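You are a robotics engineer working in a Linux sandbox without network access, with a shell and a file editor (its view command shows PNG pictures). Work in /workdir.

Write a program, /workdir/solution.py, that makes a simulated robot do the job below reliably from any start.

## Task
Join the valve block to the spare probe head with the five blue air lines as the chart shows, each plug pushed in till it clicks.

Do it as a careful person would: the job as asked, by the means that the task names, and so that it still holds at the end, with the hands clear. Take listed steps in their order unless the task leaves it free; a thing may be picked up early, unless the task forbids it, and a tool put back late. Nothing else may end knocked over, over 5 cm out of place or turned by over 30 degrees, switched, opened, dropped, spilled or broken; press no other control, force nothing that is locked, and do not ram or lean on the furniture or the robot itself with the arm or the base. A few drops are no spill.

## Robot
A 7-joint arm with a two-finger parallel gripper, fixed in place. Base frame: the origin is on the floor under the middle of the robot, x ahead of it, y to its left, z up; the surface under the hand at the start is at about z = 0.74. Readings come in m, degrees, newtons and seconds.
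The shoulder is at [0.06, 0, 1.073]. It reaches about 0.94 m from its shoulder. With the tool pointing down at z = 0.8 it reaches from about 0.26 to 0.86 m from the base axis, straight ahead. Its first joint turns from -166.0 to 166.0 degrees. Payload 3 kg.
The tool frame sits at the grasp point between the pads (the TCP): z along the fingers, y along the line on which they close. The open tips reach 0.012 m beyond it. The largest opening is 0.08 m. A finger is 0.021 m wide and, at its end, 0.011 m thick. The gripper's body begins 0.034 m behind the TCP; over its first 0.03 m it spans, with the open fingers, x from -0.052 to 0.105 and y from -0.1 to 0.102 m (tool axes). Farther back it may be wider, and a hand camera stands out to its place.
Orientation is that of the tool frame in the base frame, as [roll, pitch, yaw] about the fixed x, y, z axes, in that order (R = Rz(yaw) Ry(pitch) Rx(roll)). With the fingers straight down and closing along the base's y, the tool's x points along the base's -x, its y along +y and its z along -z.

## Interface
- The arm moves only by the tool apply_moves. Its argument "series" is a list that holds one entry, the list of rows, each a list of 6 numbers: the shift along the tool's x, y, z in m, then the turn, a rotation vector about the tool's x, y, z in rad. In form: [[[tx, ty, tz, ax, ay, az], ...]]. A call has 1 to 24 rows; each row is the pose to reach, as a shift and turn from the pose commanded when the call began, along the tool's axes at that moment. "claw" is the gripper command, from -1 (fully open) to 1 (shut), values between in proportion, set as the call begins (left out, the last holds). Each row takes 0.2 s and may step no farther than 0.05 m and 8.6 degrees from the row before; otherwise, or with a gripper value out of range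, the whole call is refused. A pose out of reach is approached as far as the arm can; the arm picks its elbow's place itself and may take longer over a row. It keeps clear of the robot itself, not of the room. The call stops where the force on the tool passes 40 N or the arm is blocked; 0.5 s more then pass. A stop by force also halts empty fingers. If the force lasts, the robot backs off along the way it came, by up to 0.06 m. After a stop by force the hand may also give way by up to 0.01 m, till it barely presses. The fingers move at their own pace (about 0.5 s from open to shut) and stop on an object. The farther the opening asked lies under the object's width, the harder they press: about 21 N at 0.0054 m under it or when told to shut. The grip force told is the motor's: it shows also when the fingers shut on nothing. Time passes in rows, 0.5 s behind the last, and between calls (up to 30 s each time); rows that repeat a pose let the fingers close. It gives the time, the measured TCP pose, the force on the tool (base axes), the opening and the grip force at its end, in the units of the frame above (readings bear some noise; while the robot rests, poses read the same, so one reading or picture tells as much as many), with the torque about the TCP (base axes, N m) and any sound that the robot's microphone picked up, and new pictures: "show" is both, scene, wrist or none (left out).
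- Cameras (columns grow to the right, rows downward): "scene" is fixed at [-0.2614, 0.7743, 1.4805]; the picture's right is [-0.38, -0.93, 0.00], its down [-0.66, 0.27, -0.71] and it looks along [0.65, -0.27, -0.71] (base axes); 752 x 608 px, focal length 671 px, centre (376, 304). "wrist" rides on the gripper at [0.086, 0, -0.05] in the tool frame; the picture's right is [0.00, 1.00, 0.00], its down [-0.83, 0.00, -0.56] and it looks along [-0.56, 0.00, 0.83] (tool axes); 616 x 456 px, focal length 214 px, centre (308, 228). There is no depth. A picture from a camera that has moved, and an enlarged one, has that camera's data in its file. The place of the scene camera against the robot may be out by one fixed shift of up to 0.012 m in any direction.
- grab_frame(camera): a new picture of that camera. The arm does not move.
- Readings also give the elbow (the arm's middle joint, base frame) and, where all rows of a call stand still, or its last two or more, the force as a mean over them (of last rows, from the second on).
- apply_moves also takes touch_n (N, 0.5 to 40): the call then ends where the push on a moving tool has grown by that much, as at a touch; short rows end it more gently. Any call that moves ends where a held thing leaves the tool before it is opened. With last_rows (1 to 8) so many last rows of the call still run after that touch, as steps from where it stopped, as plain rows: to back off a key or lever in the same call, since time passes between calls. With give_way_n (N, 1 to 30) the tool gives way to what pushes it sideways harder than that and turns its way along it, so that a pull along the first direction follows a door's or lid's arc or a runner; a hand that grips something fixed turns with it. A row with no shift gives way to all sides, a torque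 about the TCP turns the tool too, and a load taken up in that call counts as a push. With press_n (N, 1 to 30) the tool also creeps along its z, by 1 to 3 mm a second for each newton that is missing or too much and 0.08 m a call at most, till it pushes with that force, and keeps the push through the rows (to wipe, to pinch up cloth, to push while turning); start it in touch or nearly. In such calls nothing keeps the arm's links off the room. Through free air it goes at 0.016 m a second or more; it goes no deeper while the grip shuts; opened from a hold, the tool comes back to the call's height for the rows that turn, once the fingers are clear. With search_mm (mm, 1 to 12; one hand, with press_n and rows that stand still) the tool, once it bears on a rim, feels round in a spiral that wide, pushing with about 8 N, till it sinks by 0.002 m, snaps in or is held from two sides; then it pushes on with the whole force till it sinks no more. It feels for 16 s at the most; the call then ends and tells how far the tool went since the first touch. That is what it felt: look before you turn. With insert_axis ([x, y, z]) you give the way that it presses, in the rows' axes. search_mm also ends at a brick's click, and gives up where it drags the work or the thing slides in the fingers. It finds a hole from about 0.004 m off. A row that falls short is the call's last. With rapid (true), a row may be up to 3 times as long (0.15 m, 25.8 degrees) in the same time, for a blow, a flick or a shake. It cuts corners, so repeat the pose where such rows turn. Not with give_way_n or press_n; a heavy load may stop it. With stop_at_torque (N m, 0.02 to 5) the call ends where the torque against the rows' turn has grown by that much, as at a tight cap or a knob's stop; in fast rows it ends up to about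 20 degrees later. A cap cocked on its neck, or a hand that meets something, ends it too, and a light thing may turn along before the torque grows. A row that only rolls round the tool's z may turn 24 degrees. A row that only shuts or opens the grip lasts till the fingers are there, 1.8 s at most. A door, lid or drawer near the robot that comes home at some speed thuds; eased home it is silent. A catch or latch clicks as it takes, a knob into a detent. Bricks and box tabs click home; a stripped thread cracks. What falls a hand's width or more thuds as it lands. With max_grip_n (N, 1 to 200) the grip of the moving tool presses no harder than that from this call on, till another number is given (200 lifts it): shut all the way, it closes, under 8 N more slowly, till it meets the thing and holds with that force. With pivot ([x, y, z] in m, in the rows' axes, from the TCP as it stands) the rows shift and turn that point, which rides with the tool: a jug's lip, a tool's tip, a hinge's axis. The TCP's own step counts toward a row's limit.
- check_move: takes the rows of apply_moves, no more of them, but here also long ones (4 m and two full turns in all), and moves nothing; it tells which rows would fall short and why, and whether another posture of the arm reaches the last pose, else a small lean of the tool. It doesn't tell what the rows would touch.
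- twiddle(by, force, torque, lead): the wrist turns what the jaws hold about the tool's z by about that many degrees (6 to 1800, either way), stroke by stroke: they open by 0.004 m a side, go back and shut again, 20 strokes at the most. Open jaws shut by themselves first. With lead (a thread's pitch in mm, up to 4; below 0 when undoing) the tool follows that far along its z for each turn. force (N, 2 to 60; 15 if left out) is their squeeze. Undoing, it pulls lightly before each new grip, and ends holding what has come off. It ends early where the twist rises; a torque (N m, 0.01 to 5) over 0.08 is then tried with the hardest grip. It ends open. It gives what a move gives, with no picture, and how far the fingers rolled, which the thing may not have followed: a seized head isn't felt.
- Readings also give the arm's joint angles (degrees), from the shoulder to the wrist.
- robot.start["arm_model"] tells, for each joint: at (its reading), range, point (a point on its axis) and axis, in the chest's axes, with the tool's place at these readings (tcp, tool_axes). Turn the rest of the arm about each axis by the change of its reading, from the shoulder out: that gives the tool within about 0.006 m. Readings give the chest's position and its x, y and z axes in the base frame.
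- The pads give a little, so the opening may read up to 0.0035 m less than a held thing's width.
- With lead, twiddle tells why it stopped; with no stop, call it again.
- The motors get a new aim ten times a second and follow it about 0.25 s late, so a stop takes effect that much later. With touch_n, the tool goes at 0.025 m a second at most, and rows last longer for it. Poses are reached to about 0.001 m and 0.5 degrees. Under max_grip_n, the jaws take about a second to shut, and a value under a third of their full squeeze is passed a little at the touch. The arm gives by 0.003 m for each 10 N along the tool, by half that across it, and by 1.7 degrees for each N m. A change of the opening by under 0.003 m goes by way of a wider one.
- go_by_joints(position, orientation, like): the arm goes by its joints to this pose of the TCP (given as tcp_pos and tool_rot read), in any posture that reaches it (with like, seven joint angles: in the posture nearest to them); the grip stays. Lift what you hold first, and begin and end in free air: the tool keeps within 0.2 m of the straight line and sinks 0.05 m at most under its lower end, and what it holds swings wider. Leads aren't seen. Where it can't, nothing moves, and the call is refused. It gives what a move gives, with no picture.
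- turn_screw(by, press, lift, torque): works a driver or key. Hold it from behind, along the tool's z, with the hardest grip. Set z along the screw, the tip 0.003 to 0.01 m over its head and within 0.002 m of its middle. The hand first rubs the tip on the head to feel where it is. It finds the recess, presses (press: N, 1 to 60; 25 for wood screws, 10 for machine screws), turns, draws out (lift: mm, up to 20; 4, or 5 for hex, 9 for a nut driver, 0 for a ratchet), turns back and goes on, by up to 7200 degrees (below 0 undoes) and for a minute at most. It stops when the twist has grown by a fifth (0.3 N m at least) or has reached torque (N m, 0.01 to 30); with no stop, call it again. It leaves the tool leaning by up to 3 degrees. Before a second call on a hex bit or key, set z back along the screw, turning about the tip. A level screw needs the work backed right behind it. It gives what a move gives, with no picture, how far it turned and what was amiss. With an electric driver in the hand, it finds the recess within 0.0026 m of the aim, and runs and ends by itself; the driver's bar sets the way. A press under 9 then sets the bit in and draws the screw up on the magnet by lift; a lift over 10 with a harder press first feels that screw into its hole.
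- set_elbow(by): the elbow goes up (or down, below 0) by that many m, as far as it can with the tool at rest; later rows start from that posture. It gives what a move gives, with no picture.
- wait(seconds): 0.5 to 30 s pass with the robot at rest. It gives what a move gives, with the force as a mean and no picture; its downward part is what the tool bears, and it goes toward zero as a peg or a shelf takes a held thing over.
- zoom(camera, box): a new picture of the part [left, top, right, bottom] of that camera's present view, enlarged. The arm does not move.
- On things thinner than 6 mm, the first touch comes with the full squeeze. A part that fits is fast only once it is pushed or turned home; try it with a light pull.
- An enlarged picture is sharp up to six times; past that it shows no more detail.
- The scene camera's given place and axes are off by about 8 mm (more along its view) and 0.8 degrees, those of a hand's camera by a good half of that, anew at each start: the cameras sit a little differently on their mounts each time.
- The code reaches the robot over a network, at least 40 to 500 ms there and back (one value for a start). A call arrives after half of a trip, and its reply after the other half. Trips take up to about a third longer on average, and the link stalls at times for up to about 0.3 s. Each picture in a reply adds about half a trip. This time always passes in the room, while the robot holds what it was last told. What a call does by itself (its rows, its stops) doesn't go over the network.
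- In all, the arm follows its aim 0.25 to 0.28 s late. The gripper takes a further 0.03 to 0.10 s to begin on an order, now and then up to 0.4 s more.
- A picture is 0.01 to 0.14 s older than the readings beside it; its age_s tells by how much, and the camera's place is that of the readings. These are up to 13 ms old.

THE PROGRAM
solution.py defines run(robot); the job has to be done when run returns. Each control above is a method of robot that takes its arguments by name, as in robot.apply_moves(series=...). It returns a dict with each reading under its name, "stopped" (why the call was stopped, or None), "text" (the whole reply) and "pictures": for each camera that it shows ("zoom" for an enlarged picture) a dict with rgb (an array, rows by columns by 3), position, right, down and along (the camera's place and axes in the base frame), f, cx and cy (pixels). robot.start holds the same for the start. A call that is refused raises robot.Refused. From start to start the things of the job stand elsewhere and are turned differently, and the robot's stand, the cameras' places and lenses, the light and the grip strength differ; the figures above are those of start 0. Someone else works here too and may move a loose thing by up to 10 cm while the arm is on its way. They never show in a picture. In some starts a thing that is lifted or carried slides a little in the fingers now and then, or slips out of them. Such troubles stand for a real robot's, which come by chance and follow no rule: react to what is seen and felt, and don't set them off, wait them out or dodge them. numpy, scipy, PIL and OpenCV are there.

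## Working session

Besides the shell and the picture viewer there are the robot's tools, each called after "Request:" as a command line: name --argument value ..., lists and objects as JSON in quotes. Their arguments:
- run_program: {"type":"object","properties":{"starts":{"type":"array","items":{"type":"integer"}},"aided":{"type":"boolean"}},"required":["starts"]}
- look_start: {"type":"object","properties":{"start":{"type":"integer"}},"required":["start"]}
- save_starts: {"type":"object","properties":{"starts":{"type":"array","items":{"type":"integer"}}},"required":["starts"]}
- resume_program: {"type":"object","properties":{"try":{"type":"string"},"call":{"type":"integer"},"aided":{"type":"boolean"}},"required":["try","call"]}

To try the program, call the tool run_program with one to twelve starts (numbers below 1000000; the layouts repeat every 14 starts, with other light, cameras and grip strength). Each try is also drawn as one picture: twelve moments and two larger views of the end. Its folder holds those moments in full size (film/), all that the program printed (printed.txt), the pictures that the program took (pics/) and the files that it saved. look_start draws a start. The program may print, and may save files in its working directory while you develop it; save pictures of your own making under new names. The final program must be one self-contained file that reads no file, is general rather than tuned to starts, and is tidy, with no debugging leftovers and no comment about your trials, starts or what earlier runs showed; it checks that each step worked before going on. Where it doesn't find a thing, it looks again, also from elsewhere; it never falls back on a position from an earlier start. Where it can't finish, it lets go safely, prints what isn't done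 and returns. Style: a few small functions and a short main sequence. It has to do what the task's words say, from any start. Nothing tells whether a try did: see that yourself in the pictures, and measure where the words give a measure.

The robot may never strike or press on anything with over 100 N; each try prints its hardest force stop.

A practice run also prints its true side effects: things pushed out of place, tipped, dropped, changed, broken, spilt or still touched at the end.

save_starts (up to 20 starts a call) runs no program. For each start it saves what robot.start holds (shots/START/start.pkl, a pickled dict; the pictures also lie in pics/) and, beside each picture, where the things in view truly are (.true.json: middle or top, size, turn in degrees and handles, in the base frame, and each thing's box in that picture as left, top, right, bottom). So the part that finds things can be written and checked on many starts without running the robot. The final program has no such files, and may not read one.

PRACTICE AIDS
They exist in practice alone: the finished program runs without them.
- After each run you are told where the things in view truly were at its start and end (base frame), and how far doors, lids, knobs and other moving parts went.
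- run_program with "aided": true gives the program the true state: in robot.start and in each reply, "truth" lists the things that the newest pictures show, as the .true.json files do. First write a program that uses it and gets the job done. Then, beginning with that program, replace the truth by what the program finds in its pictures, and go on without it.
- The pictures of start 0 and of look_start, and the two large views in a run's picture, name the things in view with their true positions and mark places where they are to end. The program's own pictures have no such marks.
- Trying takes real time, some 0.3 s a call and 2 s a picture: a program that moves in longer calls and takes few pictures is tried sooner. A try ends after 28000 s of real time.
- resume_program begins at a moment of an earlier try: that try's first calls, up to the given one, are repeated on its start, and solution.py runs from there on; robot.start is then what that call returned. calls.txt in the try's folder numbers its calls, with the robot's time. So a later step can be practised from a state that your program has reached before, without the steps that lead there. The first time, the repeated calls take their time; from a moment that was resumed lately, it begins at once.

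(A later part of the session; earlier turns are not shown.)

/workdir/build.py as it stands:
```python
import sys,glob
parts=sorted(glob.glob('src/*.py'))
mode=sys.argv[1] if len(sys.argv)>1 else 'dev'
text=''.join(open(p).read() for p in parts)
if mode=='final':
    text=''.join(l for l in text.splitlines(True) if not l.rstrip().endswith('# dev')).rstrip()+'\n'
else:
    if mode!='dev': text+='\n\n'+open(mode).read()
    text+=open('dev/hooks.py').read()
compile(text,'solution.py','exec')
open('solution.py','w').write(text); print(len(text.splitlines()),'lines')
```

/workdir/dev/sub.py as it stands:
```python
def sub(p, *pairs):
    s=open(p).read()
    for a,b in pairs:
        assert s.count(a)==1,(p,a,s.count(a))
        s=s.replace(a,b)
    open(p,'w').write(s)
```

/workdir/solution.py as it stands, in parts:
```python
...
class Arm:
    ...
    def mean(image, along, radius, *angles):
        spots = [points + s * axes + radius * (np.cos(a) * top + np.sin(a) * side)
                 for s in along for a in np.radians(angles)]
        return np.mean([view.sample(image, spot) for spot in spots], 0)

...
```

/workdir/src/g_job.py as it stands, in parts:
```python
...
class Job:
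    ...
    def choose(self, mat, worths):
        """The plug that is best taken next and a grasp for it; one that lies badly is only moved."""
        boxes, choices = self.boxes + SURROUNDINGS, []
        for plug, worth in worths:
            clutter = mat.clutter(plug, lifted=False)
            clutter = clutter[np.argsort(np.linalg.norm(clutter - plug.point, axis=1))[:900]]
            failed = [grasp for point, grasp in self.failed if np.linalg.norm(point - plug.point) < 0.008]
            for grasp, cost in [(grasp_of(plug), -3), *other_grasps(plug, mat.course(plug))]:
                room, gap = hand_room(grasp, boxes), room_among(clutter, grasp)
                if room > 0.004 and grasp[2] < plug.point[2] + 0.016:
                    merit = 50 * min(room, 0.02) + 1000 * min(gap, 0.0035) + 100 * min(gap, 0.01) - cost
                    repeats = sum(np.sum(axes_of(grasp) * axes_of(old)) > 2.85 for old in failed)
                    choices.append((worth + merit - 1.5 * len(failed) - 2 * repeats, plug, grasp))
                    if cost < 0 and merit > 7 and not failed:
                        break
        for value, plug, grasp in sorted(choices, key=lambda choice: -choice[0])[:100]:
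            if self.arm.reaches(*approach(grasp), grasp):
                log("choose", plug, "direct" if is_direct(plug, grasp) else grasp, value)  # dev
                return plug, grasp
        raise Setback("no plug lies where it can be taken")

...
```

```bash
cd /workdir; cat src/d_plugs.py; awk 'length>120' solution.py; grep -nE "log\(|shot\(|record\(|describe\(|# dev|open\(|pickle|truth" solution.py; python -m pyflakes solution.py 2>&1 | head; python - <<'E'
import ast,re
t=open('/workdir/solution.py').read(); tree=ast.parse(t)
names=set()
for n in ast.walk(tree):
    if isinstance(n,(ast.FunctionDef,ast.ClassDef)): names.add(n.name)
for n in tree.body:
    if isinstance(n,ast.Assign):
        for x in ast.walk(n):
            if isinstance(x,ast.Name) and isinstance(x.ctx,ast.Store): names.add(x.id)
    if isinstance(n,(ast.Import,ast.ImportFrom)):
        names|={a.asname or a.name for a in n.names}
print([n for n in names if len(re.findall(r'\b'+n+r'\b',t))<2])
for f in ast.walk(tree):
    if isinstance(f,ast.FunctionDef):
        st={x.id for x in ast.walk(f) if isinstance(x,ast.Name) and isinstance(x.ctx,ast.Store)}|{a.arg for a in f.args.args}
        ld={x.id for x in ast.walk(f) if isinstance(x,ast.Name) and isinstance(x.ctx,ast.Load)}
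        if st-ld-{'_','self'}: print(f.name,st-ld)
print(sorted(((f.end_lineno-f.lineno+1,f.name) for f in ast.walk(tree) if isinstance(f,ast.FunctionDef)),reverse=True)[:10])
E
```

```text
# ---------------------------------------------------------------- plugs

def plug_likeness(view, points, axes):
    """For each of the points and each of the axes, how well a plug there explains the picture."""
    blue, dark = view.blue, view.dark
    points, axes = points[:, None], axes[None]
    side = unit(np.cross(axes, view.place - points))
    top = np.cross(side, axes)

    def mean(image, along, radius, *angles):
        spots = [points + s * axes + radius * (np.cos(a) * top + np.sin(a) * side)
                 for s in along for a in np.radians(angles)]
        return np.mean([view.sample(image, spot) for spot in spots], 0)

    collet = np.minimum(mean(blue, [-0.007], 0.0055, -45, -25), mean(blue, [-0.007], 0.0055, 25, 45))
    sleeve = np.prod([np.max([mean(dark, [-0.003, 0.0, 0.003], 0.006, way * angle) for angle in (15, 35, 55)], 0)
                      for way in (-1, 1)], 0)
    nut = 1 - mean(np.maximum(blue, dark), [0.011, 0.015], 0.007, -25, 0, 25)
    hose = mean(blue, [-0.016, -0.020], 0.001, -90, 90)
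    beside = 1 - mean(dark, [-0.007, 0.001], 0.0105, -90, 90)
    return collet * sleeve * (0.3 + 0.7 * nut) * (0.5 + 0.5 * hose) * (0.5 + 0.5 * beside)


def spot_plugs(view, centre, half_width, half_depth):
    """The plugs that lie about level in this area, likeliest first."""
    grid = patch(centre, X, Y, half_width, half_depth, 0.001)
    near = ndimage.maximum_filter(cv2.blur(view.sample(view.blue, grid), (3, 3)), 21) > 0.5
    points = grid[near & (cv2.blur(view.sample(view.dark, grid), (5, 5)) > 0.5)][:30000]
    if len(points) == 0:
        return []
    axes = level(np.arange(0.0, 360, 10))
    likeness = np.vstack([plug_likeness(view, part, axes) for part in np.array_split(points, 1 + len(points) // 3000)])
    plugs = []
    for k in np.argsort(-likeness.max(1)):
        if likeness[k].max() < 0.15:
            break
        if all(np.linalg.norm(points[k] - plug.point) > 0.010 for plug in plugs):
            plugs.append(Plug(points[k], axes[likeness[k].argmax()], likeness[k].max()))
    return plugs


def outline(plug, view):
    """For each piece of the plug's outline, a few points on it and its outward direction."""
    _, along, radius, angles, way = (np.array(column) for column in zip(*OUTLINE))
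    along, angles = np.linspace(*along.T, 7).T, np.radians(np.linspace(*angles.T, 7).T)
    eye = view.place - plug.point
    side = unit(np.cross(plug.axis, eye))
    facing = np.where((way < 0) & (eye @ plug.axis < along[:, 0]), -radius, radius)
    local = np.dstack([along, radius[:, None] * np.sin(angles), facing[:, None] * np.cos(angles)])
    outward = np.where(way[:, None], way[:, None] * plug.axis, np.sign(angles[:, :1]) * side)
    return plug.point + local @ [plug.axis, side, np.cross(side, plug.axis)], outward


def nearest_edges(view, plug, reach):
    """For each piece of the outline, the pixel of the edge found within reach, its normal and its strength."""
    pieces, outward = outline(plug, view)
    offsets = np.arange(-reach - 0.0008, reach + 0.0008, 0.00004)
    found = []
    for (kind, *_), points, way in zip(OUTLINE, pieces, outward):
        colour = view.sample(view.rgb, points[:, None] + offsets[:, None] * way).mean(0) / view.light
        slope = ndimage.gaussian_filter1d(colour, 4, axis=0, order=1, mode="nearest") * 10
        edge = {"blue": slope[:, 0] - slope[:, 2], "dark": 1.5 * slope[:, 0], "metal": np.abs(slope[:, 0])}[kind]
        peaks = np.where(edge == ndimage.maximum_filter1d(edge, 5), edge, 0)
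        k = np.argmax(np.sqrt(np.maximum(peaks, 0)) * np.exp(-(offsets / reach) ** 2 / 2))
        here, beside = (view.project(points + (offsets[k] + more) * way).mean(0) for more in (0, 0.001))
        found.append([*here, *(beside - here) / np.sum((beside - here) ** 2), np.clip(peaks[k] / 0.12, 0, 1)])
    return np.array(found)


def fit_plug(views, start, trust):
    """The plug's pose by its edges in the views; trust is how far its x, y, z, heading and pitch may be off."""
    side = unit(np.cross(start.axis, Z))
    tilts = np.array([side, np.cross(side, start.axis)])

    def posed(q):
        return Plug(start.point + q[:3], unit(start.axis + q[3:] @ tilts))

    def gaps(q):
        middles = np.vstack([view.project(outline(posed(q), view)[0]).mean(1) for view in views])
        return np.sum((middles - edges[:, :2]) * edges[:, 2:4], 1)

    q = np.zeros(5)
    for reach in (0.003, 0.0015, 0.0008, 0.0004):
        edges = np.vstack([nearest_edges(view, posed(q), reach) for view in views])
        q = least_squares(lambda q: np.r_[edges[:, 4] * gaps(q) / (200 * reach), q / trust * 0.0004 / reach],
                          q, loss="cauchy", x_scale=[1e-3] * 3 + [0.05] * 2, max_nfev=12).x
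    plug = posed(q)
    plug.score = np.mean(edges[:, 4] * (np.abs(gaps(q)) < 0.3))
    plug.gaps = gaps(q), edges[:, 4]  # dev
    return plug


def slide_of(view, plug):
    """How much farther along its axis the held plug is than thought; 0 if a hose hides it."""
    slides = np.arange(-0.009, 0.013, 0.00025)
    points = plug.point + slides[:, None] * plug.axis
    likeness = plug_likeness(view, points, plug.axis[None])[:, 0]
    side = unit(np.cross(plug.axis, view.place - plug.point))
    pads = points[:, None] - 0.007 * plug.axis + [[-0.009], [0.009]] * side
    if likeness.max() < 0.03 or view.sample(view.blue, pads).max(0).min() > 0.5:
        return 0
    return np.average(slides, weights=np.maximum(likeness - 0.5 * likeness.max(), 0))


def tilt_of(view, plug):
    """How many degrees more the plug points toward the camera than thought, by how its sleeve's rim curves."""
    side = unit(np.cross(plug.axis, view.place - plug.point))
    rim, along = 0.0059 * level(np.linspace(-55, 55, 45))[:, :2], np.arange(-0.0075, -0.0025, 0.00003)
    points = plug.point + (rim @ [np.cross(side, plug.axis), side])[:, None] + along[:, None] * plug.axis
    colour = view.sample(view.rgb.astype(np.float32), points)
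    edge = along[ndimage.gaussian_filter1d(colour[..., 0] - colour[..., 2], 5, axis=1, order=1).argmax(1)]
    fit = least_squares(lambda q: (q[0] + rim @ q[1:] - edge) / 0.00006, [np.median(edge), 0, 0],
                        loss="cauchy", x_scale=[0.001, 0.1, 0.1])
    log("tilt", round(-np.degrees(fit.x[1]), 1), round(np.mean(np.abs(fit.fun) < 1.5), 2))  # dev
    return -np.degrees(fit.x[1]) - RIM_BIAS if np.mean(np.abs(fit.fun) < 1.5) > 0.65 else 0


220:def is_open(view, port):
1160:        self.filled = {k: azimuth for k, azimuth in self.filled.items() if not is_open(view, self.ports[k])}
python3.13: No module named pyflakes
['run']
choose {'value'}
[(31, 'find_bench'), (24, 'plug_valve'), (23, 'put_down'), (22, 'calibrate'), (21, 'find_fixture'), (20, 'fit_plug'), (19, 'plug_likeness'), (19, 'choose'), (18, 'pick_up'), (18, 'digits')]
```

```bash
cd /workdir; python - <<'E'
exec(open('dev/sub.py').read())
sub('src/g_job.py',("for value, plug, grasp in sorted(choices","for _, plug, grasp in sorted(choices"),("else grasp, value)  # dev","else grasp)  # dev"))
E
python build.py final; cp solution.py old/final_9a.py; md5sum solution.py
cat > dev/verify.py <<'E'
"""verify.py: reads run_program's 'truly, at the end' lines from stdin and checks the pairs and the depths"""
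import sys,re,numpy as np
for line in sys.stdin:
    P=np.array([[float(v) for v in m.split(',')] for m in re.findall(r'air line plug middle \[([^\]]*)\]',line)])
    if len(P)!=10: print('plugs',len(P)); continue
    low=P[(P[:,2]>0.78)&(P[:,2]<0.8)]; high=P[P[:,2]>0.85]
    print(line[:4], len(low),len(high), 'z',low[:,2].min(),low[:,2].max(),high[:,2].min(),high[:,2].max(),end=' ')
    if len(low)==5 and len(high)==5:
        o=low.mean(0); y=(high.mean(0)-o)[:2]; y/=np.linalg.norm(y); x=np.array([y[1],-y[0]])
        out=[]
        for a,b in P.reshape(5,2,3):
            if a[2]>b[2]: a,b=b,a
            out.append('ABCDE'[int(round((a-o)[:2]@x/0.048))+2]+str(int(round((b-o)[:2]@x/0.064))+3))
        print(sorted(out), sorted(out)==['A2','B4','C1','D5','E3'])
    else: print()
E
```

```text
1207 lines
311e7857e716f1bfda3324d545b0c604  solution.py
```

Request:
run_program --starts '[182,183,184,185,186,187,188,189,190,191,192,193]'

```text
start 182: the program ran to its end; ended at 788 s after 463 calls; force stops 0; side effects: none; picture: runs/052_start182/film.png
truly, at the start (base frame, m): blue air line middle [0.216, 0.482, 0.743]; air line plug middle [0.096, 0.601, 0.746], turned 132.0 degrees; air line plug middle [0.33, 0.358, 0.746], turned 126.0 degrees; blue air line middle [0.285, 0.466, 0.743]; air line plug middle [0.179, 0.598, 0.746], turned 126.0 degrees; air line plug middle [0.385, 0.331, 0.746], turned 120.0 degrees; blue air line middle [0.234, 0.566, 0.743]; air line plug middle [0.12, 0.69, 0.746], turned 130.0 degrees; air line plug middle [0.345, 0.438, 0.746], turned 124.0 degrees; blue air line middle [0.275, 0.612, 0.743]; air line plug middle [0.152, 0.728, 0.746], turned 134.0 degrees; air line plug middle [0.393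, 0.492, 0.746], turned 128.0 degrees; blue air line middle [0.295, 0.654, 0.743]; air line plug middle [0.168, 0.765, 0.746], turned 136.0 degrees; air line plug middle [0.418, 0.539, 0.746], turned 130.0 degrees; spring retainer middle [0.033, 0.689, 0.757], turned -45.0 degrees
truly, at the end (base frame, m): blue air line middle [0.342, 0.778, 0.884]; air line plug middle [0.392, 0.76, 0.861], turned 89.0 degrees; air line plug middle [0.302, 0.716, 0.785], turned -166.0 degrees; blue air line middle [0.473, 0.66, 0.88]; air line plug middle [0.528, 0.625, 0.861], turned 89.0 degrees; air line plug middle [0.404, 0.614, 0.785], turned -153.0 degrees; blue air line middle [0.412, 0.709, 0.889]; air line plug middle [0.483, 0.67, 0.861], turned 91.0 degrees; air line plug middle [0.336, 0.682, 0.785], turned -151.0 degrees; blue air line middle [0.47, 0.651, 0.873]; air line plug middle [0.437, 0.715, 0.861], turned 80.0 degrees; air line plug middle [0.438, 0.58, 0.785], turned -155.0 degrees; blue air line middle [0.389, 0.729, 0.876]; air line plug middle [0.37, 0.648, 0.785], turned 22.0 degrees; air line plug middle [0.347, 0.806, 0.861], turned -89.0 degrees; spring retainer middle [0.033, 0.689, 0.757], turned -45.0 degrees
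All five lines are joined.

start 183: the program ran to its end; ended at 811 s after 472 calls; force stops 0; side effects: none; picture: runs/052_start183/film.png
truly, at the start (base frame, m): blue air line middle [0.052, 0.526, 0.743]; air line plug middle [-0.068, 0.644, 0.746], turned 133.0 degrees; air line plug middle [0.169, 0.404, 0.746], turned 127.0 degrees; blue air line middle [0.112, 0.51, 0.743]; air line plug middle [-0.005, 0.632, 0.746], turned 131.0 degrees; air line plug middle [0.225, 0.384, 0.746], turned 125.0 degrees; blue air line middle [0.135, 0.551, 0.743]; air line plug middle [0.014, 0.669, 0.746], turned 133.0 degrees; air line plug middle [0.252, 0.429, 0.746], turned 127.0 degrees; blue air line middle [0.126, 0.643, 0.743]; air line plug middle [0.031, 0.782, 0.746], turned 121.0 degrees; air line plug middle [0.215, 0.5, 0.746], turned 116.0 degrees; blue air line middle [0.2, 0.619, 0.743]; air line plug middle [0.079, 0.737, 0.746], turned 132.0 degrees; air line plug middle [0.316, 0.496, 0.746], turned 127.0 degrees; spring retainer middle [-0.109, 0.689, 0.757], turned -45.0 degrees
truly, at the end (base frame, m): blue air line middle [0.202, 0.779, 0.884]; air line plug middle [0.251, 0.76, 0.861], turned 88.0 degrees; air line plug middle [0.16, 0.716, 0.786], turned -169.0 degrees; blue air line middle [0.282, 0.715, 0.875]; air line plug middle [0.341, 0.67, 0.861], turned 87.0 degrees; air line plug middle [0.195, 0.682, 0.785], turned -170.0 degrees; blue air line middle [0.328, 0.661, 0.879]; air line plug middle [0.386, 0.625, 0.861], turned 136.0 degrees; air line plug middle [0.263, 0.614, 0.785], turned -141.0 degrees; blue air line middle [0.325, 0.657, 0.878]; air line plug middle [0.296, 0.715, 0.861],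 turned 79.0 degrees; air line plug middle [0.296, 0.58, 0.785], turned -166.0 degrees; blue air line middle [0.248, 0.728, 0.874]; air line plug middle [0.229, 0.648, 0.785], turned 23.0 degrees; air line plug middle [0.205, 0.805, 0.862], turned -84.0 degrees; spring retainer middle [-0.109, 0.689, 0.757], turned -45.0 degrees
All five lines are joined.

start 184: the program ran to its end; ended at 935 s after 613 calls; force stops 0; side effects: none; picture: runs/052_start184/film.png
truly, at the start (base frame, m): blue air line middle [0.003, 0.46, 0.743]; air line plug middle [-0.117, 0.579, 0.746], turned 132.0 degrees; air line plug middle [0.119, 0.338, 0.746], turned 127.0 degrees; blue air line middle [0.07, 0.468, 0.743]; air line plug middle [-0.042, 0.594, 0.746], turned 129.0 degrees; air line plug middle [0.177, 0.338, 0.746], turned 123.0 degrees; blue air line middle [0.043, 0.537, 0.743]; air line plug middle [-0.075, 0.658, 0.746], turned 132.0 degrees; air line plug middle [0.157, 0.413, 0.746], turned 126.0 degrees; blue air line middle [0.099, 0.558, 0.743]; air line plug middle [-0.028, 0.669, 0.746], turned 136.0 degrees; air line plug middle [0.222, 0.442, 0.746], turned 130.0 degrees; blue air line middle [0.196, 0.651, 0.743]; air line plug middle [0.061, 0.753, 0.746], turned 31.0 degrees; air line plug middle [0.327, 0.545, 0.747], turned -77.0 degrees; spring retainer middle [-0.144, 0.653, 0.757], turned -45.0 degrees
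truly, at the end (base frame, m): blue air line middle [0.163, 0.742, 0.883]; air line plug middle [0.215, 0.725, 0.861], turned 92.0 degrees; air line plug middle [0.125, 0.681, 0.785], turned -159.0 degrees; blue air line middle [0.24, 0.681, 0.871]; air line plug middle [0.159, 0.647, 0.785], turned 9.0 degrees; air line plug middle [0.305, 0.634, 0.862], turned -93.0 degrees; blue air line middle [0.299, 0.627, 0.876]; air line plug middle [0.351, 0.589, 0.861], turned 92.0 degrees; air line plug middle [0.228, 0.579, 0.785], turned -151.0 degrees; blue air line middle [0.302, 0.618, 0.868]; air line plug middle [0.26, 0.68, 0.861], turned 92.0 degrees; air line plug middle [0.261, 0.545, 0.785], turned -166.0 degrees; blue air line middle [0.196, 0.651, 0.742]; air line plug middle [0.062, 0.752, 0.747], turned -111.0 degrees; air line plug middle [0.322, 0.539, 0.747], turned 44.0 degrees; spring retainer middle [-0.144, 0.653, 0.757], turned -45.0 degrees
Line D-5: the line is caught.
Line C-1: the line is caught.
Line C-1: the line is caught.
Line C-1: the line is caught.
Line C-1: no plug lies where it can be taken.
Line C-1: no plug lies where it can be taken.
Line C-1: no plug lies where it can be taken.
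Line C-1: no plug lies where it can be taken.
Line C-1: no plug lies where it can be taken.
Line C-1: no plug lies where it can be taken.
Line C-1: no plug lies where it can be taken.
Line C-1: no plug lies where it can be taken.
Line C-1: no plug lies where it can be taken.
Line C-1: no plug lies where it can be taken.
Line C-1: no plug lies where it can be taken.
Line C-1: no plug lies where it can be taken.
Line C-1: no plug lies where it can be taken.
Not done: C-1.

start 185: the program ran to its end; ended at 905 s after 517 calls; force stops 0; side effects: none; picture: runs/052_start185/film.png
truly, at the start (base frame, m): blue air line middle [0.356, 0.266, 0.743]; air line plug middle [0.353, 0.435, 0.746], turned 90.0 degrees; air line plug middle [0.356, 0.097, 0.746], turned 85.0 degrees; blue air line middle [0.319, 0.174, 0.743]; air line plug middle [0.319, 0.343, 0.746], turned 87.0 degrees; air line plug middle [0.313, 0.005, 0.746], turned 81.0 degrees; blue air line middle [0.448, 0.136, 0.762]; air line plug middle [0.574, 0.223, 0.753], turned 167.0 degrees; air line plug middle [0.369, -0.002, 0.746], turned 39.0 degrees; blue air line middle [0.418, 0.19, 0.743]; air line plug middle [0.411, 0.359, 0.746], turned 90.0 degrees; air line plug middle [0.42, 0.021, 0.746], turned 85.0 degrees; blue air line middle [0.44, 0.257, 0.743]; air line plug middle [0.432, 0.426, 0.746], turned 90.0 degrees; air line plug middle [0.443, 0.089, 0.746], turned 84.0 degrees; spring retainer middle [0.31, 0.464, 0.757], turned -90.0 degrees
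truly, at the end (base frame, m): blue air line middle [0.598, 0.212, 0.872]; air line plug middle [0.615, 0.132, 0.861], turned 35.0 degrees; air line plug middle [0.52, 0.245, 0.785], turned 160.0 degrees; blue air line middle [0.59, 0.31, 0.884]; air line plug middle [0.615, 0.26, 0.861], turned 49.0 degrees; air line plug middle [0.52, 0.293, 0.785], turned 163.0 degrees; blue air line middle [0.604, 0.128, 0.877]; air line plug middle [0.615, 0.068, 0.861], turned 16.0 degrees; air line plug middle [0.52, 0.149, 0.785], turned 160.0 degrees; blue air line middle [0.599, 0.121, 0.864]; air line plug middle [0.615, 0.196, 0.861], turned 43.0 degrees; air line plug middle [0.52, 0.101, 0.785], turned 156.0 degrees; blue air line middle [0.57, 0.234, 0.864]; air line plug middle [0.52, 0.197, 0.785], turned -13.0 degrees; air line plug middle [0.615, 0.325, 0.861], turned -135.0 degrees; spring retainer middle [0.31, 0.464, 0.757], turned -90.0 degrees
Line D-5: the plug has slid in the fingers.
All five lines are joined.

start 186: the program ran to its end; ended at 936 s after 480 calls; force stops 0; side effects: none; picture: runs/052_start186/film.png
truly, at the start (base frame, m): blue air line middle [0.153, 0.475, 0.743]; air line plug middle [0.032, 0.593, 0.746], turned 133.0 degrees; air line plug middle [0.27, 0.353, 0.746], turned 127.0 degrees; blue air line middle [0.207, 0.475, 0.743]; air line plug middle [0.081, 0.588, 0.746], turned 135.0 degrees; air line plug middle [0.328, 0.357, 0.746], turned 129.0 degrees; blue air line middle [0.22, 0.52, 0.743]; air line plug middle [0.097, 0.636, 0.746], turned 134.0 degrees; air line plug middle [0.339, 0.4, 0.746], turned 128.0 degrees; blue air line middle [0.271, 0.519, 0.743]; air line plug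 middle [0.148, 0.634, 0.746], turned 134.0 degrees; air line plug middle [0.39, 0.399, 0.746], turned 128.0 degrees; blue air line middle [0.228, 0.583, 0.743]; air line plug middle [0.096, 0.687, 0.746], turned 139.0 degrees; air line plug middle [0.357, 0.473, 0.746], turned 133.0 degrees; spring retainer middle [-0.003, 0.653, 0.757], turned -45.0 degrees
truly, at the end (base frame, m): blue air line middle [0.379, 0.679, 0.874]; air line plug middle [0.447, 0.635, 0.861], turned 91.0 degrees; air line plug middle [0.301, 0.647, 0.785], turned -162.0 degrees; blue air line middle [0.438, 0.626, 0.876]; air line plug middle [0.369, 0.579, 0.785], turned 15.0 degrees; air line plug middle [0.492, 0.589, 0.861], turned -90.0 degrees; blue air line middle [0.326, 0.744, 0.874]; air line plug middle [0.357, 0.725, 0.861], turned 32.0 degrees; air line plug middle [0.267, 0.681, 0.785], turned -156.0 degrees; blue air line middle [0.342, 0.715, 0.872]; air line plug middle [0.311, 0.77, 0.861], turned 19.0 degrees; air line plug middle [0.335, 0.613, 0.785], turned -140.0 degrees; blue air line middle [0.441, 0.62, 0.869]; air line plug middle [0.403, 0.545, 0.785], turned 14.0 degrees; air line plug middle [0.401, 0.679, 0.862], turned -90.0 degrees; spring retainer middle [-0.003, 0.653, 0.757], turned -45.0 degrees
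All five lines are joined.

start 187: the program ran to its end; ended at 820 s after 489 calls; force stops 0; side effects: none; picture: runs/052_start187/film.png
truly, at the start (base frame, m): blue air line middle [0.066, 0.501, 0.743]; air line plug middle [-0.037, 0.633, 0.746], turned 132.0 degrees; air line plug middle [0.156, 0.361, 0.746], turned 124.0 degrees; blue air line middle [0.133, 0.407, 0.744]; air line plug middle [0.024, 0.535, 0.747], turned -12.0 degrees; air line plug middle [0.242, 0.279, 0.746], turned 88.0 degrees; blue air line middle [0.132, 0.48, 0.743]; air line plug middle [0.01, 0.598, 0.746], turned 133.0 degrees; air line plug middle [0.249, 0.359, 0.746], turned 123.0 degrees; blue air line middle [0.192, 0.467, 0.743]; air line plug middle [0.069, 0.583, 0.746], turned 134.0 degrees; air line plug middle [0.31, 0.347, 0.746], turned 128.0 degrees; blue air line middle [0.248, 0.521, 0.743]; air line plug middle [0.116, 0.627, 0.746], turned 143.0 degrees; air line plug middle [0.38, 0.415, 0.746], turned 143.0 degrees; bearing shell middle [0.287, 0.222, 0.75], turned -45.0 degrees
truly, at the end (base frame, m): blue air line middle [0.272, 0.644, 0.873]; air line plug middle [0.341, 0.599, 0.861], turned 90.0 degrees; air line plug middle [0.194, 0.611, 0.786], turned -155.0 degrees; blue air line middle [0.338, 0.588, 0.877]; air line plug middle [0.386, 0.554, 0.861], turned 45.0 degrees; air line plug middle [0.263, 0.544, 0.785], turned -167.0 degrees; blue air line middle [0.211, 0.713, 0.872]; air line plug middle [0.25, 0.69, 0.861], turned 88.0 degrees; air line plug middle [0.161, 0.645, 0.785], turned -162.0 degrees; blue air line middle [0.336, 0.584, 0.868]; air line plug middle [0.296, 0.644, 0.861], turned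 89.0 degrees; air line plug middle [0.296, 0.509, 0.785], turned -164.0 degrees; blue air line middle [0.238, 0.677, 0.871]; air line plug middle [0.205, 0.735, 0.861], turned 32.0 degrees; air line plug middle [0.229, 0.577, 0.785], turned -135.0 degrees; spring retainer middle [-0.109, 0.618, 0.757], turned -45.0 degrees
All five lines are joined.

start 188: the program ran to its end; ended at 923 s after 493 calls; force stops 0; side effects: none; picture: runs/052_start188/film.png
truly, at the start (base frame, m): blue air line middle [0.056, 0.447, 0.743]; air line plug middle [-0.064, 0.566, 0.746], turned 132.0 degrees; air line plug middle [0.171, 0.324, 0.746], turned 127.0 degrees; blue air line middle [0.116, 0.453, 0.743]; air line plug middle [-0.004, 0.572, 0.746], turned 132.0 degrees; air line plug middle [0.232, 0.331, 0.746], turned 127.0 degrees; blue air line middle [0.15, 0.492, 0.743]; air line plug middle [0.017, 0.596, 0.746], turned 138.0 degrees; air line plug middle [0.279, 0.384, 0.746], turned 131.0 degrees; blue air line middle [0.093, 0.576, 0.743]; air line plug middle [-0.027, 0.695, 0.746], turned 133.0 degrees; air line plug middle [0.207, 0.452, 0.746], turned 124.0 degrees; blue air line middle [0.123, 0.608, 0.743]; air line plug middle [0.013, 0.736, 0.746], turned 128.0 degrees; air line plug middle [0.229, 0.477, 0.746], turned 122.0 degrees; connecting rod middle [0.413, 0.404, 0.75], turned -45.0 degrees
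truly, at the end (base frame, m): blue air line middle [0.239, 0.681, 0.873]; air line plug middle [0.306, 0.635, 0.862], turned 96.0 degrees; air line plug middle [0.159, 0.647, 0.785], turned -162.0 degrees; blue air line middle [0.298, 0.627, 0.877]; air line plug middle [0.351, 0.59, 0.862], turned 91.0 degrees; air line plug middle [0.227, 0.579, 0.785], turned -171.0 degrees; blue air line middle [0.176, 0.748, 0.872]; air line plug middle [0.125, 0.681, 0.785], turned 29.0 degrees; air line plug middle [0.215, 0.725, 0.861], turned -152.0 degrees; blue air line middle [0.301, 0.621, 0.871]; air line plug middle [0.262, 0.545, 0.786], turned 10.0 degrees; air line plug middle [0.261, 0.68, 0.861], turned -91.0 degrees; blue air line middle [0.203, 0.714, 0.871]; air line plug middle [0.17, 0.77, 0.861], turned 24.0 degrees; air line plug middle [0.193, 0.613, 0.785], turned -145.0 degrees; spring retainer middle [-0.144, 0.653, 0.757], turned -45.0 degrees
All five lines are joined.

start 189: the program ran to its end; ended at 897 s after 484 calls; force stops 0; side effects: none; picture: runs/052_start189/film.png
truly, at the start (base frame, m): blue air line middle [0.136, 0.428, 0.743]; air line plug middle [0.016, 0.548, 0.746], turned 132.0 degrees; air line plug middle [0.251, 0.305, 0.746], turned 127.0 degrees; blue air line middle [0.228, 0.423, 0.744]; air line plug middle [0.105, 0.536, 0.746], turned 3.0 degrees; air line plug middle [0.358, 0.315, 0.746], turned 103.0 degrees; blue air line middle [0.159, 0.498, 0.744]; air line plug middle [0.029, 0.605, 0.746], turned 122.0 degrees; air line plug middle [0.291, 0.4, 0.747], turned -24.0 degrees; blue air line middle [0.241, 0.499, 0.743]; air line plug middle [0.12, 0.617, 0.746], turned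 132.0 degrees; air line plug middle [0.357, 0.377, 0.746], turned 127.0 degrees; blue air line middle [0.244, 0.559, 0.743]; air line plug middle [0.131, 0.684, 0.746], turned 129.0 degrees; air line plug middle [0.353, 0.43, 0.746], turned 123.0 degrees; spring retainer middle [-0.038, 0.618, 0.757], turned -45.0 degrees
truly, at the end (base frame, m): blue air line middle [0.291, 0.709, 0.874]; air line plug middle [0.321, 0.69, 0.861], turned 29.0 degrees; air line plug middle [0.232, 0.645, 0.785], turned -157.0 degrees; blue air line middle [0.347, 0.638, 0.873]; air line plug middle [0.412, 0.599, 0.861], turned -149.0 degrees; air line plug middle [0.265, 0.611, 0.785], turned 70.0 degrees; blue air line middle [0.403, 0.592, 0.875]; air line plug middle [0.333, 0.544, 0.785], turned 18.0 degrees; air line plug middle [0.457, 0.554, 0.861], turned -91.0 degrees; blue air line middle [0.407, 0.587, 0.869]; air line plug middle [0.366, 0.644, 0.861], turned 92.0 degrees; air line plug middle [0.367, 0.51, 0.785], turned -167.0 degrees; blue air line middle [0.306, 0.681, 0.871]; air line plug middle [0.276, 0.735, 0.861], turned 30.0 degrees; air line plug middle [0.299, 0.577, 0.785], turned -143.0 degrees; spring retainer middle [-0.038, 0.618, 0.757], turned -45.0 degrees
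Line B-4: the fingers do not get down beside the plug.
All five lines are joined.

start 190: the program ran to its end; ended at 791 s after 485 calls; force stops 0; side effects: none; picture: runs/052_start190/film.png
truly, at the start (base frame, m): blue air line middle [0.112, 0.369, 0.743]; air line plug middle [-0.007, 0.489, 0.746], turned 132.0 degrees; air line plug middle [0.226, 0.245, 0.746], turned 126.0 degrees; blue air line middle [0.116, 0.445, 0.743]; air line plug middle [-0.008, 0.559, 0.746], turned 134.0 degrees; air line plug middle [0.236, 0.326, 0.746], turned 129.0 degrees; blue air line middle [0.132, 0.48, 0.743]; air line plug middle [0.01, 0.598, 0.746], turned 132.0 degrees; air line plug middle [0.249, 0.359, 0.746], turned 123.0 degrees; blue air line middle [0.169, 0.507, 0.743]; air line plug middle [0.05, 0.627, 0.746], turned 132.0 degrees; air line plug middle [0.283, 0.383, 0.746], turned 126.0 degrees; blue air line middle [0.142, 0.564, 0.743]; air line plug middle [0.015, 0.676, 0.746], turned 135.0 degrees; air line plug middle [0.264, 0.447, 0.746], turned 130.0 degrees; rod cap middle [0.34, 0.261, 0.754], turned -45.0 degrees
truly, at the end (base frame, m): blue air line middle [0.273, 0.645, 0.872]; air line plug middle [0.341, 0.599, 0.862], turned 89.0 degrees; air line plug middle [0.194, 0.611, 0.785], turned -166.0 degrees; blue air line middle [0.333, 0.59, 0.875]; air line plug middle [0.263, 0.543, 0.785], turned 14.0 degrees; air line plug middle [0.386, 0.554, 0.862], turned -103.0 degrees; blue air line middle [0.211, 0.714, 0.872]; air line plug middle [0.25, 0.69, 0.862], turned 88.0 degrees; air line plug middle [0.161, 0.645, 0.785], turned -164.0 degrees; blue air line middle [0.337, 0.583, 0.866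]; air line plug middle [0.296, 0.644, 0.861], turned 91.0 degrees; air line plug middle [0.296, 0.509, 0.786], turned -168.0 degrees; blue air line middle [0.234, 0.679, 0.872]; air line plug middle [0.205, 0.735, 0.862], turned 43.0 degrees; air line plug middle [0.228, 0.577, 0.786], turned -148.0 degrees; spring retainer middle [-0.109, 0.618, 0.757], turned -45.0 degrees
Line C-1: the plug is not where it was seen.
All five lines are joined.

start 191: the program ran to its end; ended at 872 s after 527 calls; force stops 0; side effects: none; picture: runs/052_start191/film.png
truly, at the start (base frame, m): blue air line middle [0.06, 0.445, 0.743]; air line plug middle [-0.062, 0.562, 0.746], turned 133.0 degrees; air line plug middle [0.178, 0.325, 0.746], turned 128.0 degrees; blue air line middle [0.081, 0.471, 0.743]; air line plug middle [-0.04, 0.589, 0.746], turned 133.0 degrees; air line plug middle [0.197, 0.349, 0.746], turned 127.0 degrees; blue air line middle [0.075, 0.538, 0.743]; air line plug middle [-0.046, 0.655, 0.746], turned 133.0 degrees; air line plug middle [0.193, 0.417, 0.746], turned 127.0 degrees; blue air line middle [0.137, 0.512, 0.743]; air line plug middle [0.021, 0.635, 0.746], turned 130.0 degrees; air line plug middle [0.248, 0.385, 0.746], turned 125.0 degrees; blue air line middle [0.168, 0.552, 0.743]; air line plug middle [0.057, 0.68, 0.746], turned 128.0 degrees; air line plug middle [0.275, 0.421, 0.746], turned 122.0 degrees; bearing shell middle [0.252, 0.257, 0.75], turned -45.0 degrees
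truly, at the end (base frame, m): blue air line middle [0.177, 0.749, 0.872]; air line plug middle [0.215, 0.725, 0.861], turned 26.0 degrees; air line plug middle [0.125, 0.681, 0.785], turned -147.0 degrees; blue air line middle [0.243, 0.682, 0.87]; air line plug middle [0.159, 0.647, 0.785], turned 7.0 degrees; air line plug middle [0.306, 0.635, 0.861], turned -101.0 degrees; blue air line middle [0.294, 0.628, 0.875]; air line plug middle [0.227, 0.579, 0.785], turned 32.0 degrees; air line plug middle [0.351, 0.589, 0.861], turned -99.0 degrees; blue air line middle [0.303, 0.617, 0.868]; air line plug middle [0.26, 0.68, 0.861], turned 96.0 degrees; air line plug middle [0.261, 0.545, 0.785], turned -170.0 degrees; blue air line middle [0.204, 0.713, 0.869]; air line plug middle [0.171, 0.771, 0.862], turned 86.0 degrees; air line plug middle [0.194, 0.613, 0.785], turned -158.0 degrees; spring retainer middle [-0.144, 0.653, 0.757], turned -45.0 degrees
All five lines are joined.

start 192: the program ran to its end; ended at 784 s after 476 calls; force stops 0; side effects: none; picture: runs/052_start192/film.png
truly, at the start (base frame, m): blue air line middle [0.075, 0.4, 0.743]; air line plug middle [-0.047, 0.518, 0.746], turned 133.0 degrees; air line plug middle [0.192, 0.279, 0.746], turned 127.0 degrees; blue air line middle [0.067, 0.467, 0.743]; air line plug middle [-0.054, 0.585, 0.746], turned 133.0 degrees; air line plug middle [0.184, 0.345, 0.746], turned 127.0 degrees; blue air line middle [0.131, 0.474, 0.743]; air line plug middle [0.001, 0.582, 0.746], turned 137.0 degrees; air line plug middle [0.257, 0.362, 0.746], turned 132.0 degrees; blue air line middle [0.16, 0.509, 0.743]; air line plug middle [0.039, 0.626, 0.746], turned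 132.0 degrees; air line plug middle [0.277, 0.387, 0.746], turned 123.0 degrees; blue air line middle [0.181, 0.56, 0.743]; air line plug middle [0.063, 0.681, 0.746], turned 131.0 degrees; air line plug middle [0.294, 0.435, 0.746], turned 126.0 degrees; spring retainer middle [-0.109, 0.618, 0.757], turned -45.0 degrees
truly, at the end (base frame, m): blue air line middle [0.202, 0.706, 0.887]; air line plug middle [0.251, 0.69, 0.861], turned 85.0 degrees; air line plug middle [0.161, 0.645, 0.785], turned -166.0 degrees; blue air line middle [0.334, 0.59, 0.878]; air line plug middle [0.386, 0.554, 0.861], turned 92.0 degrees; air line plug middle [0.263, 0.544, 0.785], turned -166.0 degrees; blue air line middle [0.274, 0.646, 0.871]; air line plug middle [0.195, 0.611, 0.785], turned 26.0 degrees; air line plug middle [0.341, 0.599, 0.861], turned -98.0 degrees; blue air line middle [0.243, 0.671, 0.874]; air line plug middle [0.206, 0.735, 0.861], turned 20.0 degrees; air line plug middle [0.229, 0.578, 0.785], turned -143.0 degrees; blue air line middle [0.337, 0.582, 0.869]; air line plug middle [0.296, 0.509, 0.785], turned 8.0 degrees; air line plug middle [0.296, 0.645, 0.861], turned -92.0 degrees; spring retainer middle [-0.109, 0.618, 0.757], turned -45.0 degrees
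All five lines are joined.

start 193: the program ran to its end; ended at 934 s after 554 calls; force stops 0; side effects: none; picture: runs/052_start193/film.png
truly, at the start (base frame, m): blue air line middle [0.113, 0.498, 0.743]; air line plug middle [-0.012, 0.611, 0.746], turned 135.0 degrees; air line plug middle [0.234, 0.381, 0.746], turned 129.0 degrees; blue air line middle [0.151, 0.591, 0.743]; air line plug middle [0.065, 0.737, 0.747], turned 123.0 degrees; air line plug middle [0.232, 0.443, 0.747], turned 120.0 degrees; blue air line middle [0.238, 0.711, 0.81]; air line plug middle [0.349, 0.81, 0.831], turned 127.0 degrees; air line plug middle [0.178, 0.575, 0.749], turned -17.0 degrees; blue air line middle [0.177, 0.578, 0.744]; air line plug middle [0.036, 0.67, 0.746], turned 15.0 degrees; air line plug middle [0.312, 0.479, 0.746], turned 92.0 degrees; blue air line middle [0.26, 0.595, 0.743]; air line plug middle [0.143, 0.716, 0.746], turned 131.0 degrees; air line plug middle [0.373, 0.469, 0.746], turned 125.0 degrees; bearing shell middle [0.358, 0.292, 0.75], turned -45.0 degrees
truly, at the end (base frame, m): blue air line middle [0.342, 0.709, 0.889]; air line plug middle [0.412, 0.67, 0.861], turned 90.0 degrees; air line plug middle [0.266, 0.682, 0.785], turned -152.0 degrees; blue air line middle [0.399, 0.66, 0.882]; air line plug middle [0.457, 0.625, 0.862], turned 88.0 degrees; air line plug middle [0.333, 0.614, 0.785], turned -166.0 degrees; blue air line middle [0.293, 0.75, 0.853]; air line plug middle [0.322, 0.761, 0.863], turned 155.0 degrees; air line plug middle [0.232, 0.716, 0.786], turned -40.0 degrees; blue air line middle [0.4, 0.649, 0.876]; air line plug middle [0.367, 0.58, 0.785], turned 15.0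 degrees; air line plug middle [0.366, 0.715, 0.861], turned -87.0 degrees; blue air line middle [0.318, 0.733, 0.878]; air line plug middle [0.276, 0.806, 0.861], turned 91.0 degrees; air line plug middle [0.299, 0.648, 0.785], turned -143.0 degrees; spring retainer middle [-0.038, 0.689, 0.757], turned -45.0 degrees
All five lines are joined.
```

```bash
cd /workdir; ls runs/052_start193/pics/*.png | tail -3; ls runs/052_start193/film | tail -4; grep -c . runs/052_start193/calls.txt; python - <<'E'
import glob,cv2,numpy as np
ims=[]
for s in range(182,194):
    f=sorted(glob.glob(f'/workdir/runs/052_start{s}/pics/*.png'))[-1]
    im=cv2.resize(cv2.imread(f),(500,370),interpolation=cv2.INTER_AREA); cv2.putText(im,str(s),(5,25),0,0.8,(0,0,255),2); ims.append(im)
cv2.imwrite('/workdir/v/a.png',np.vstack([np.hstack(ims[k:k+3]) for k in range(0,12,3)]))
E
```

```text
runs/052_start193/pics/583_zoom.png
runs/052_start193/pics/584_zoom.png
runs/052_start193/pics/605_zoom.png
08_551s.png
09_755s.png
10_838s.png
11_934s.png
554
```

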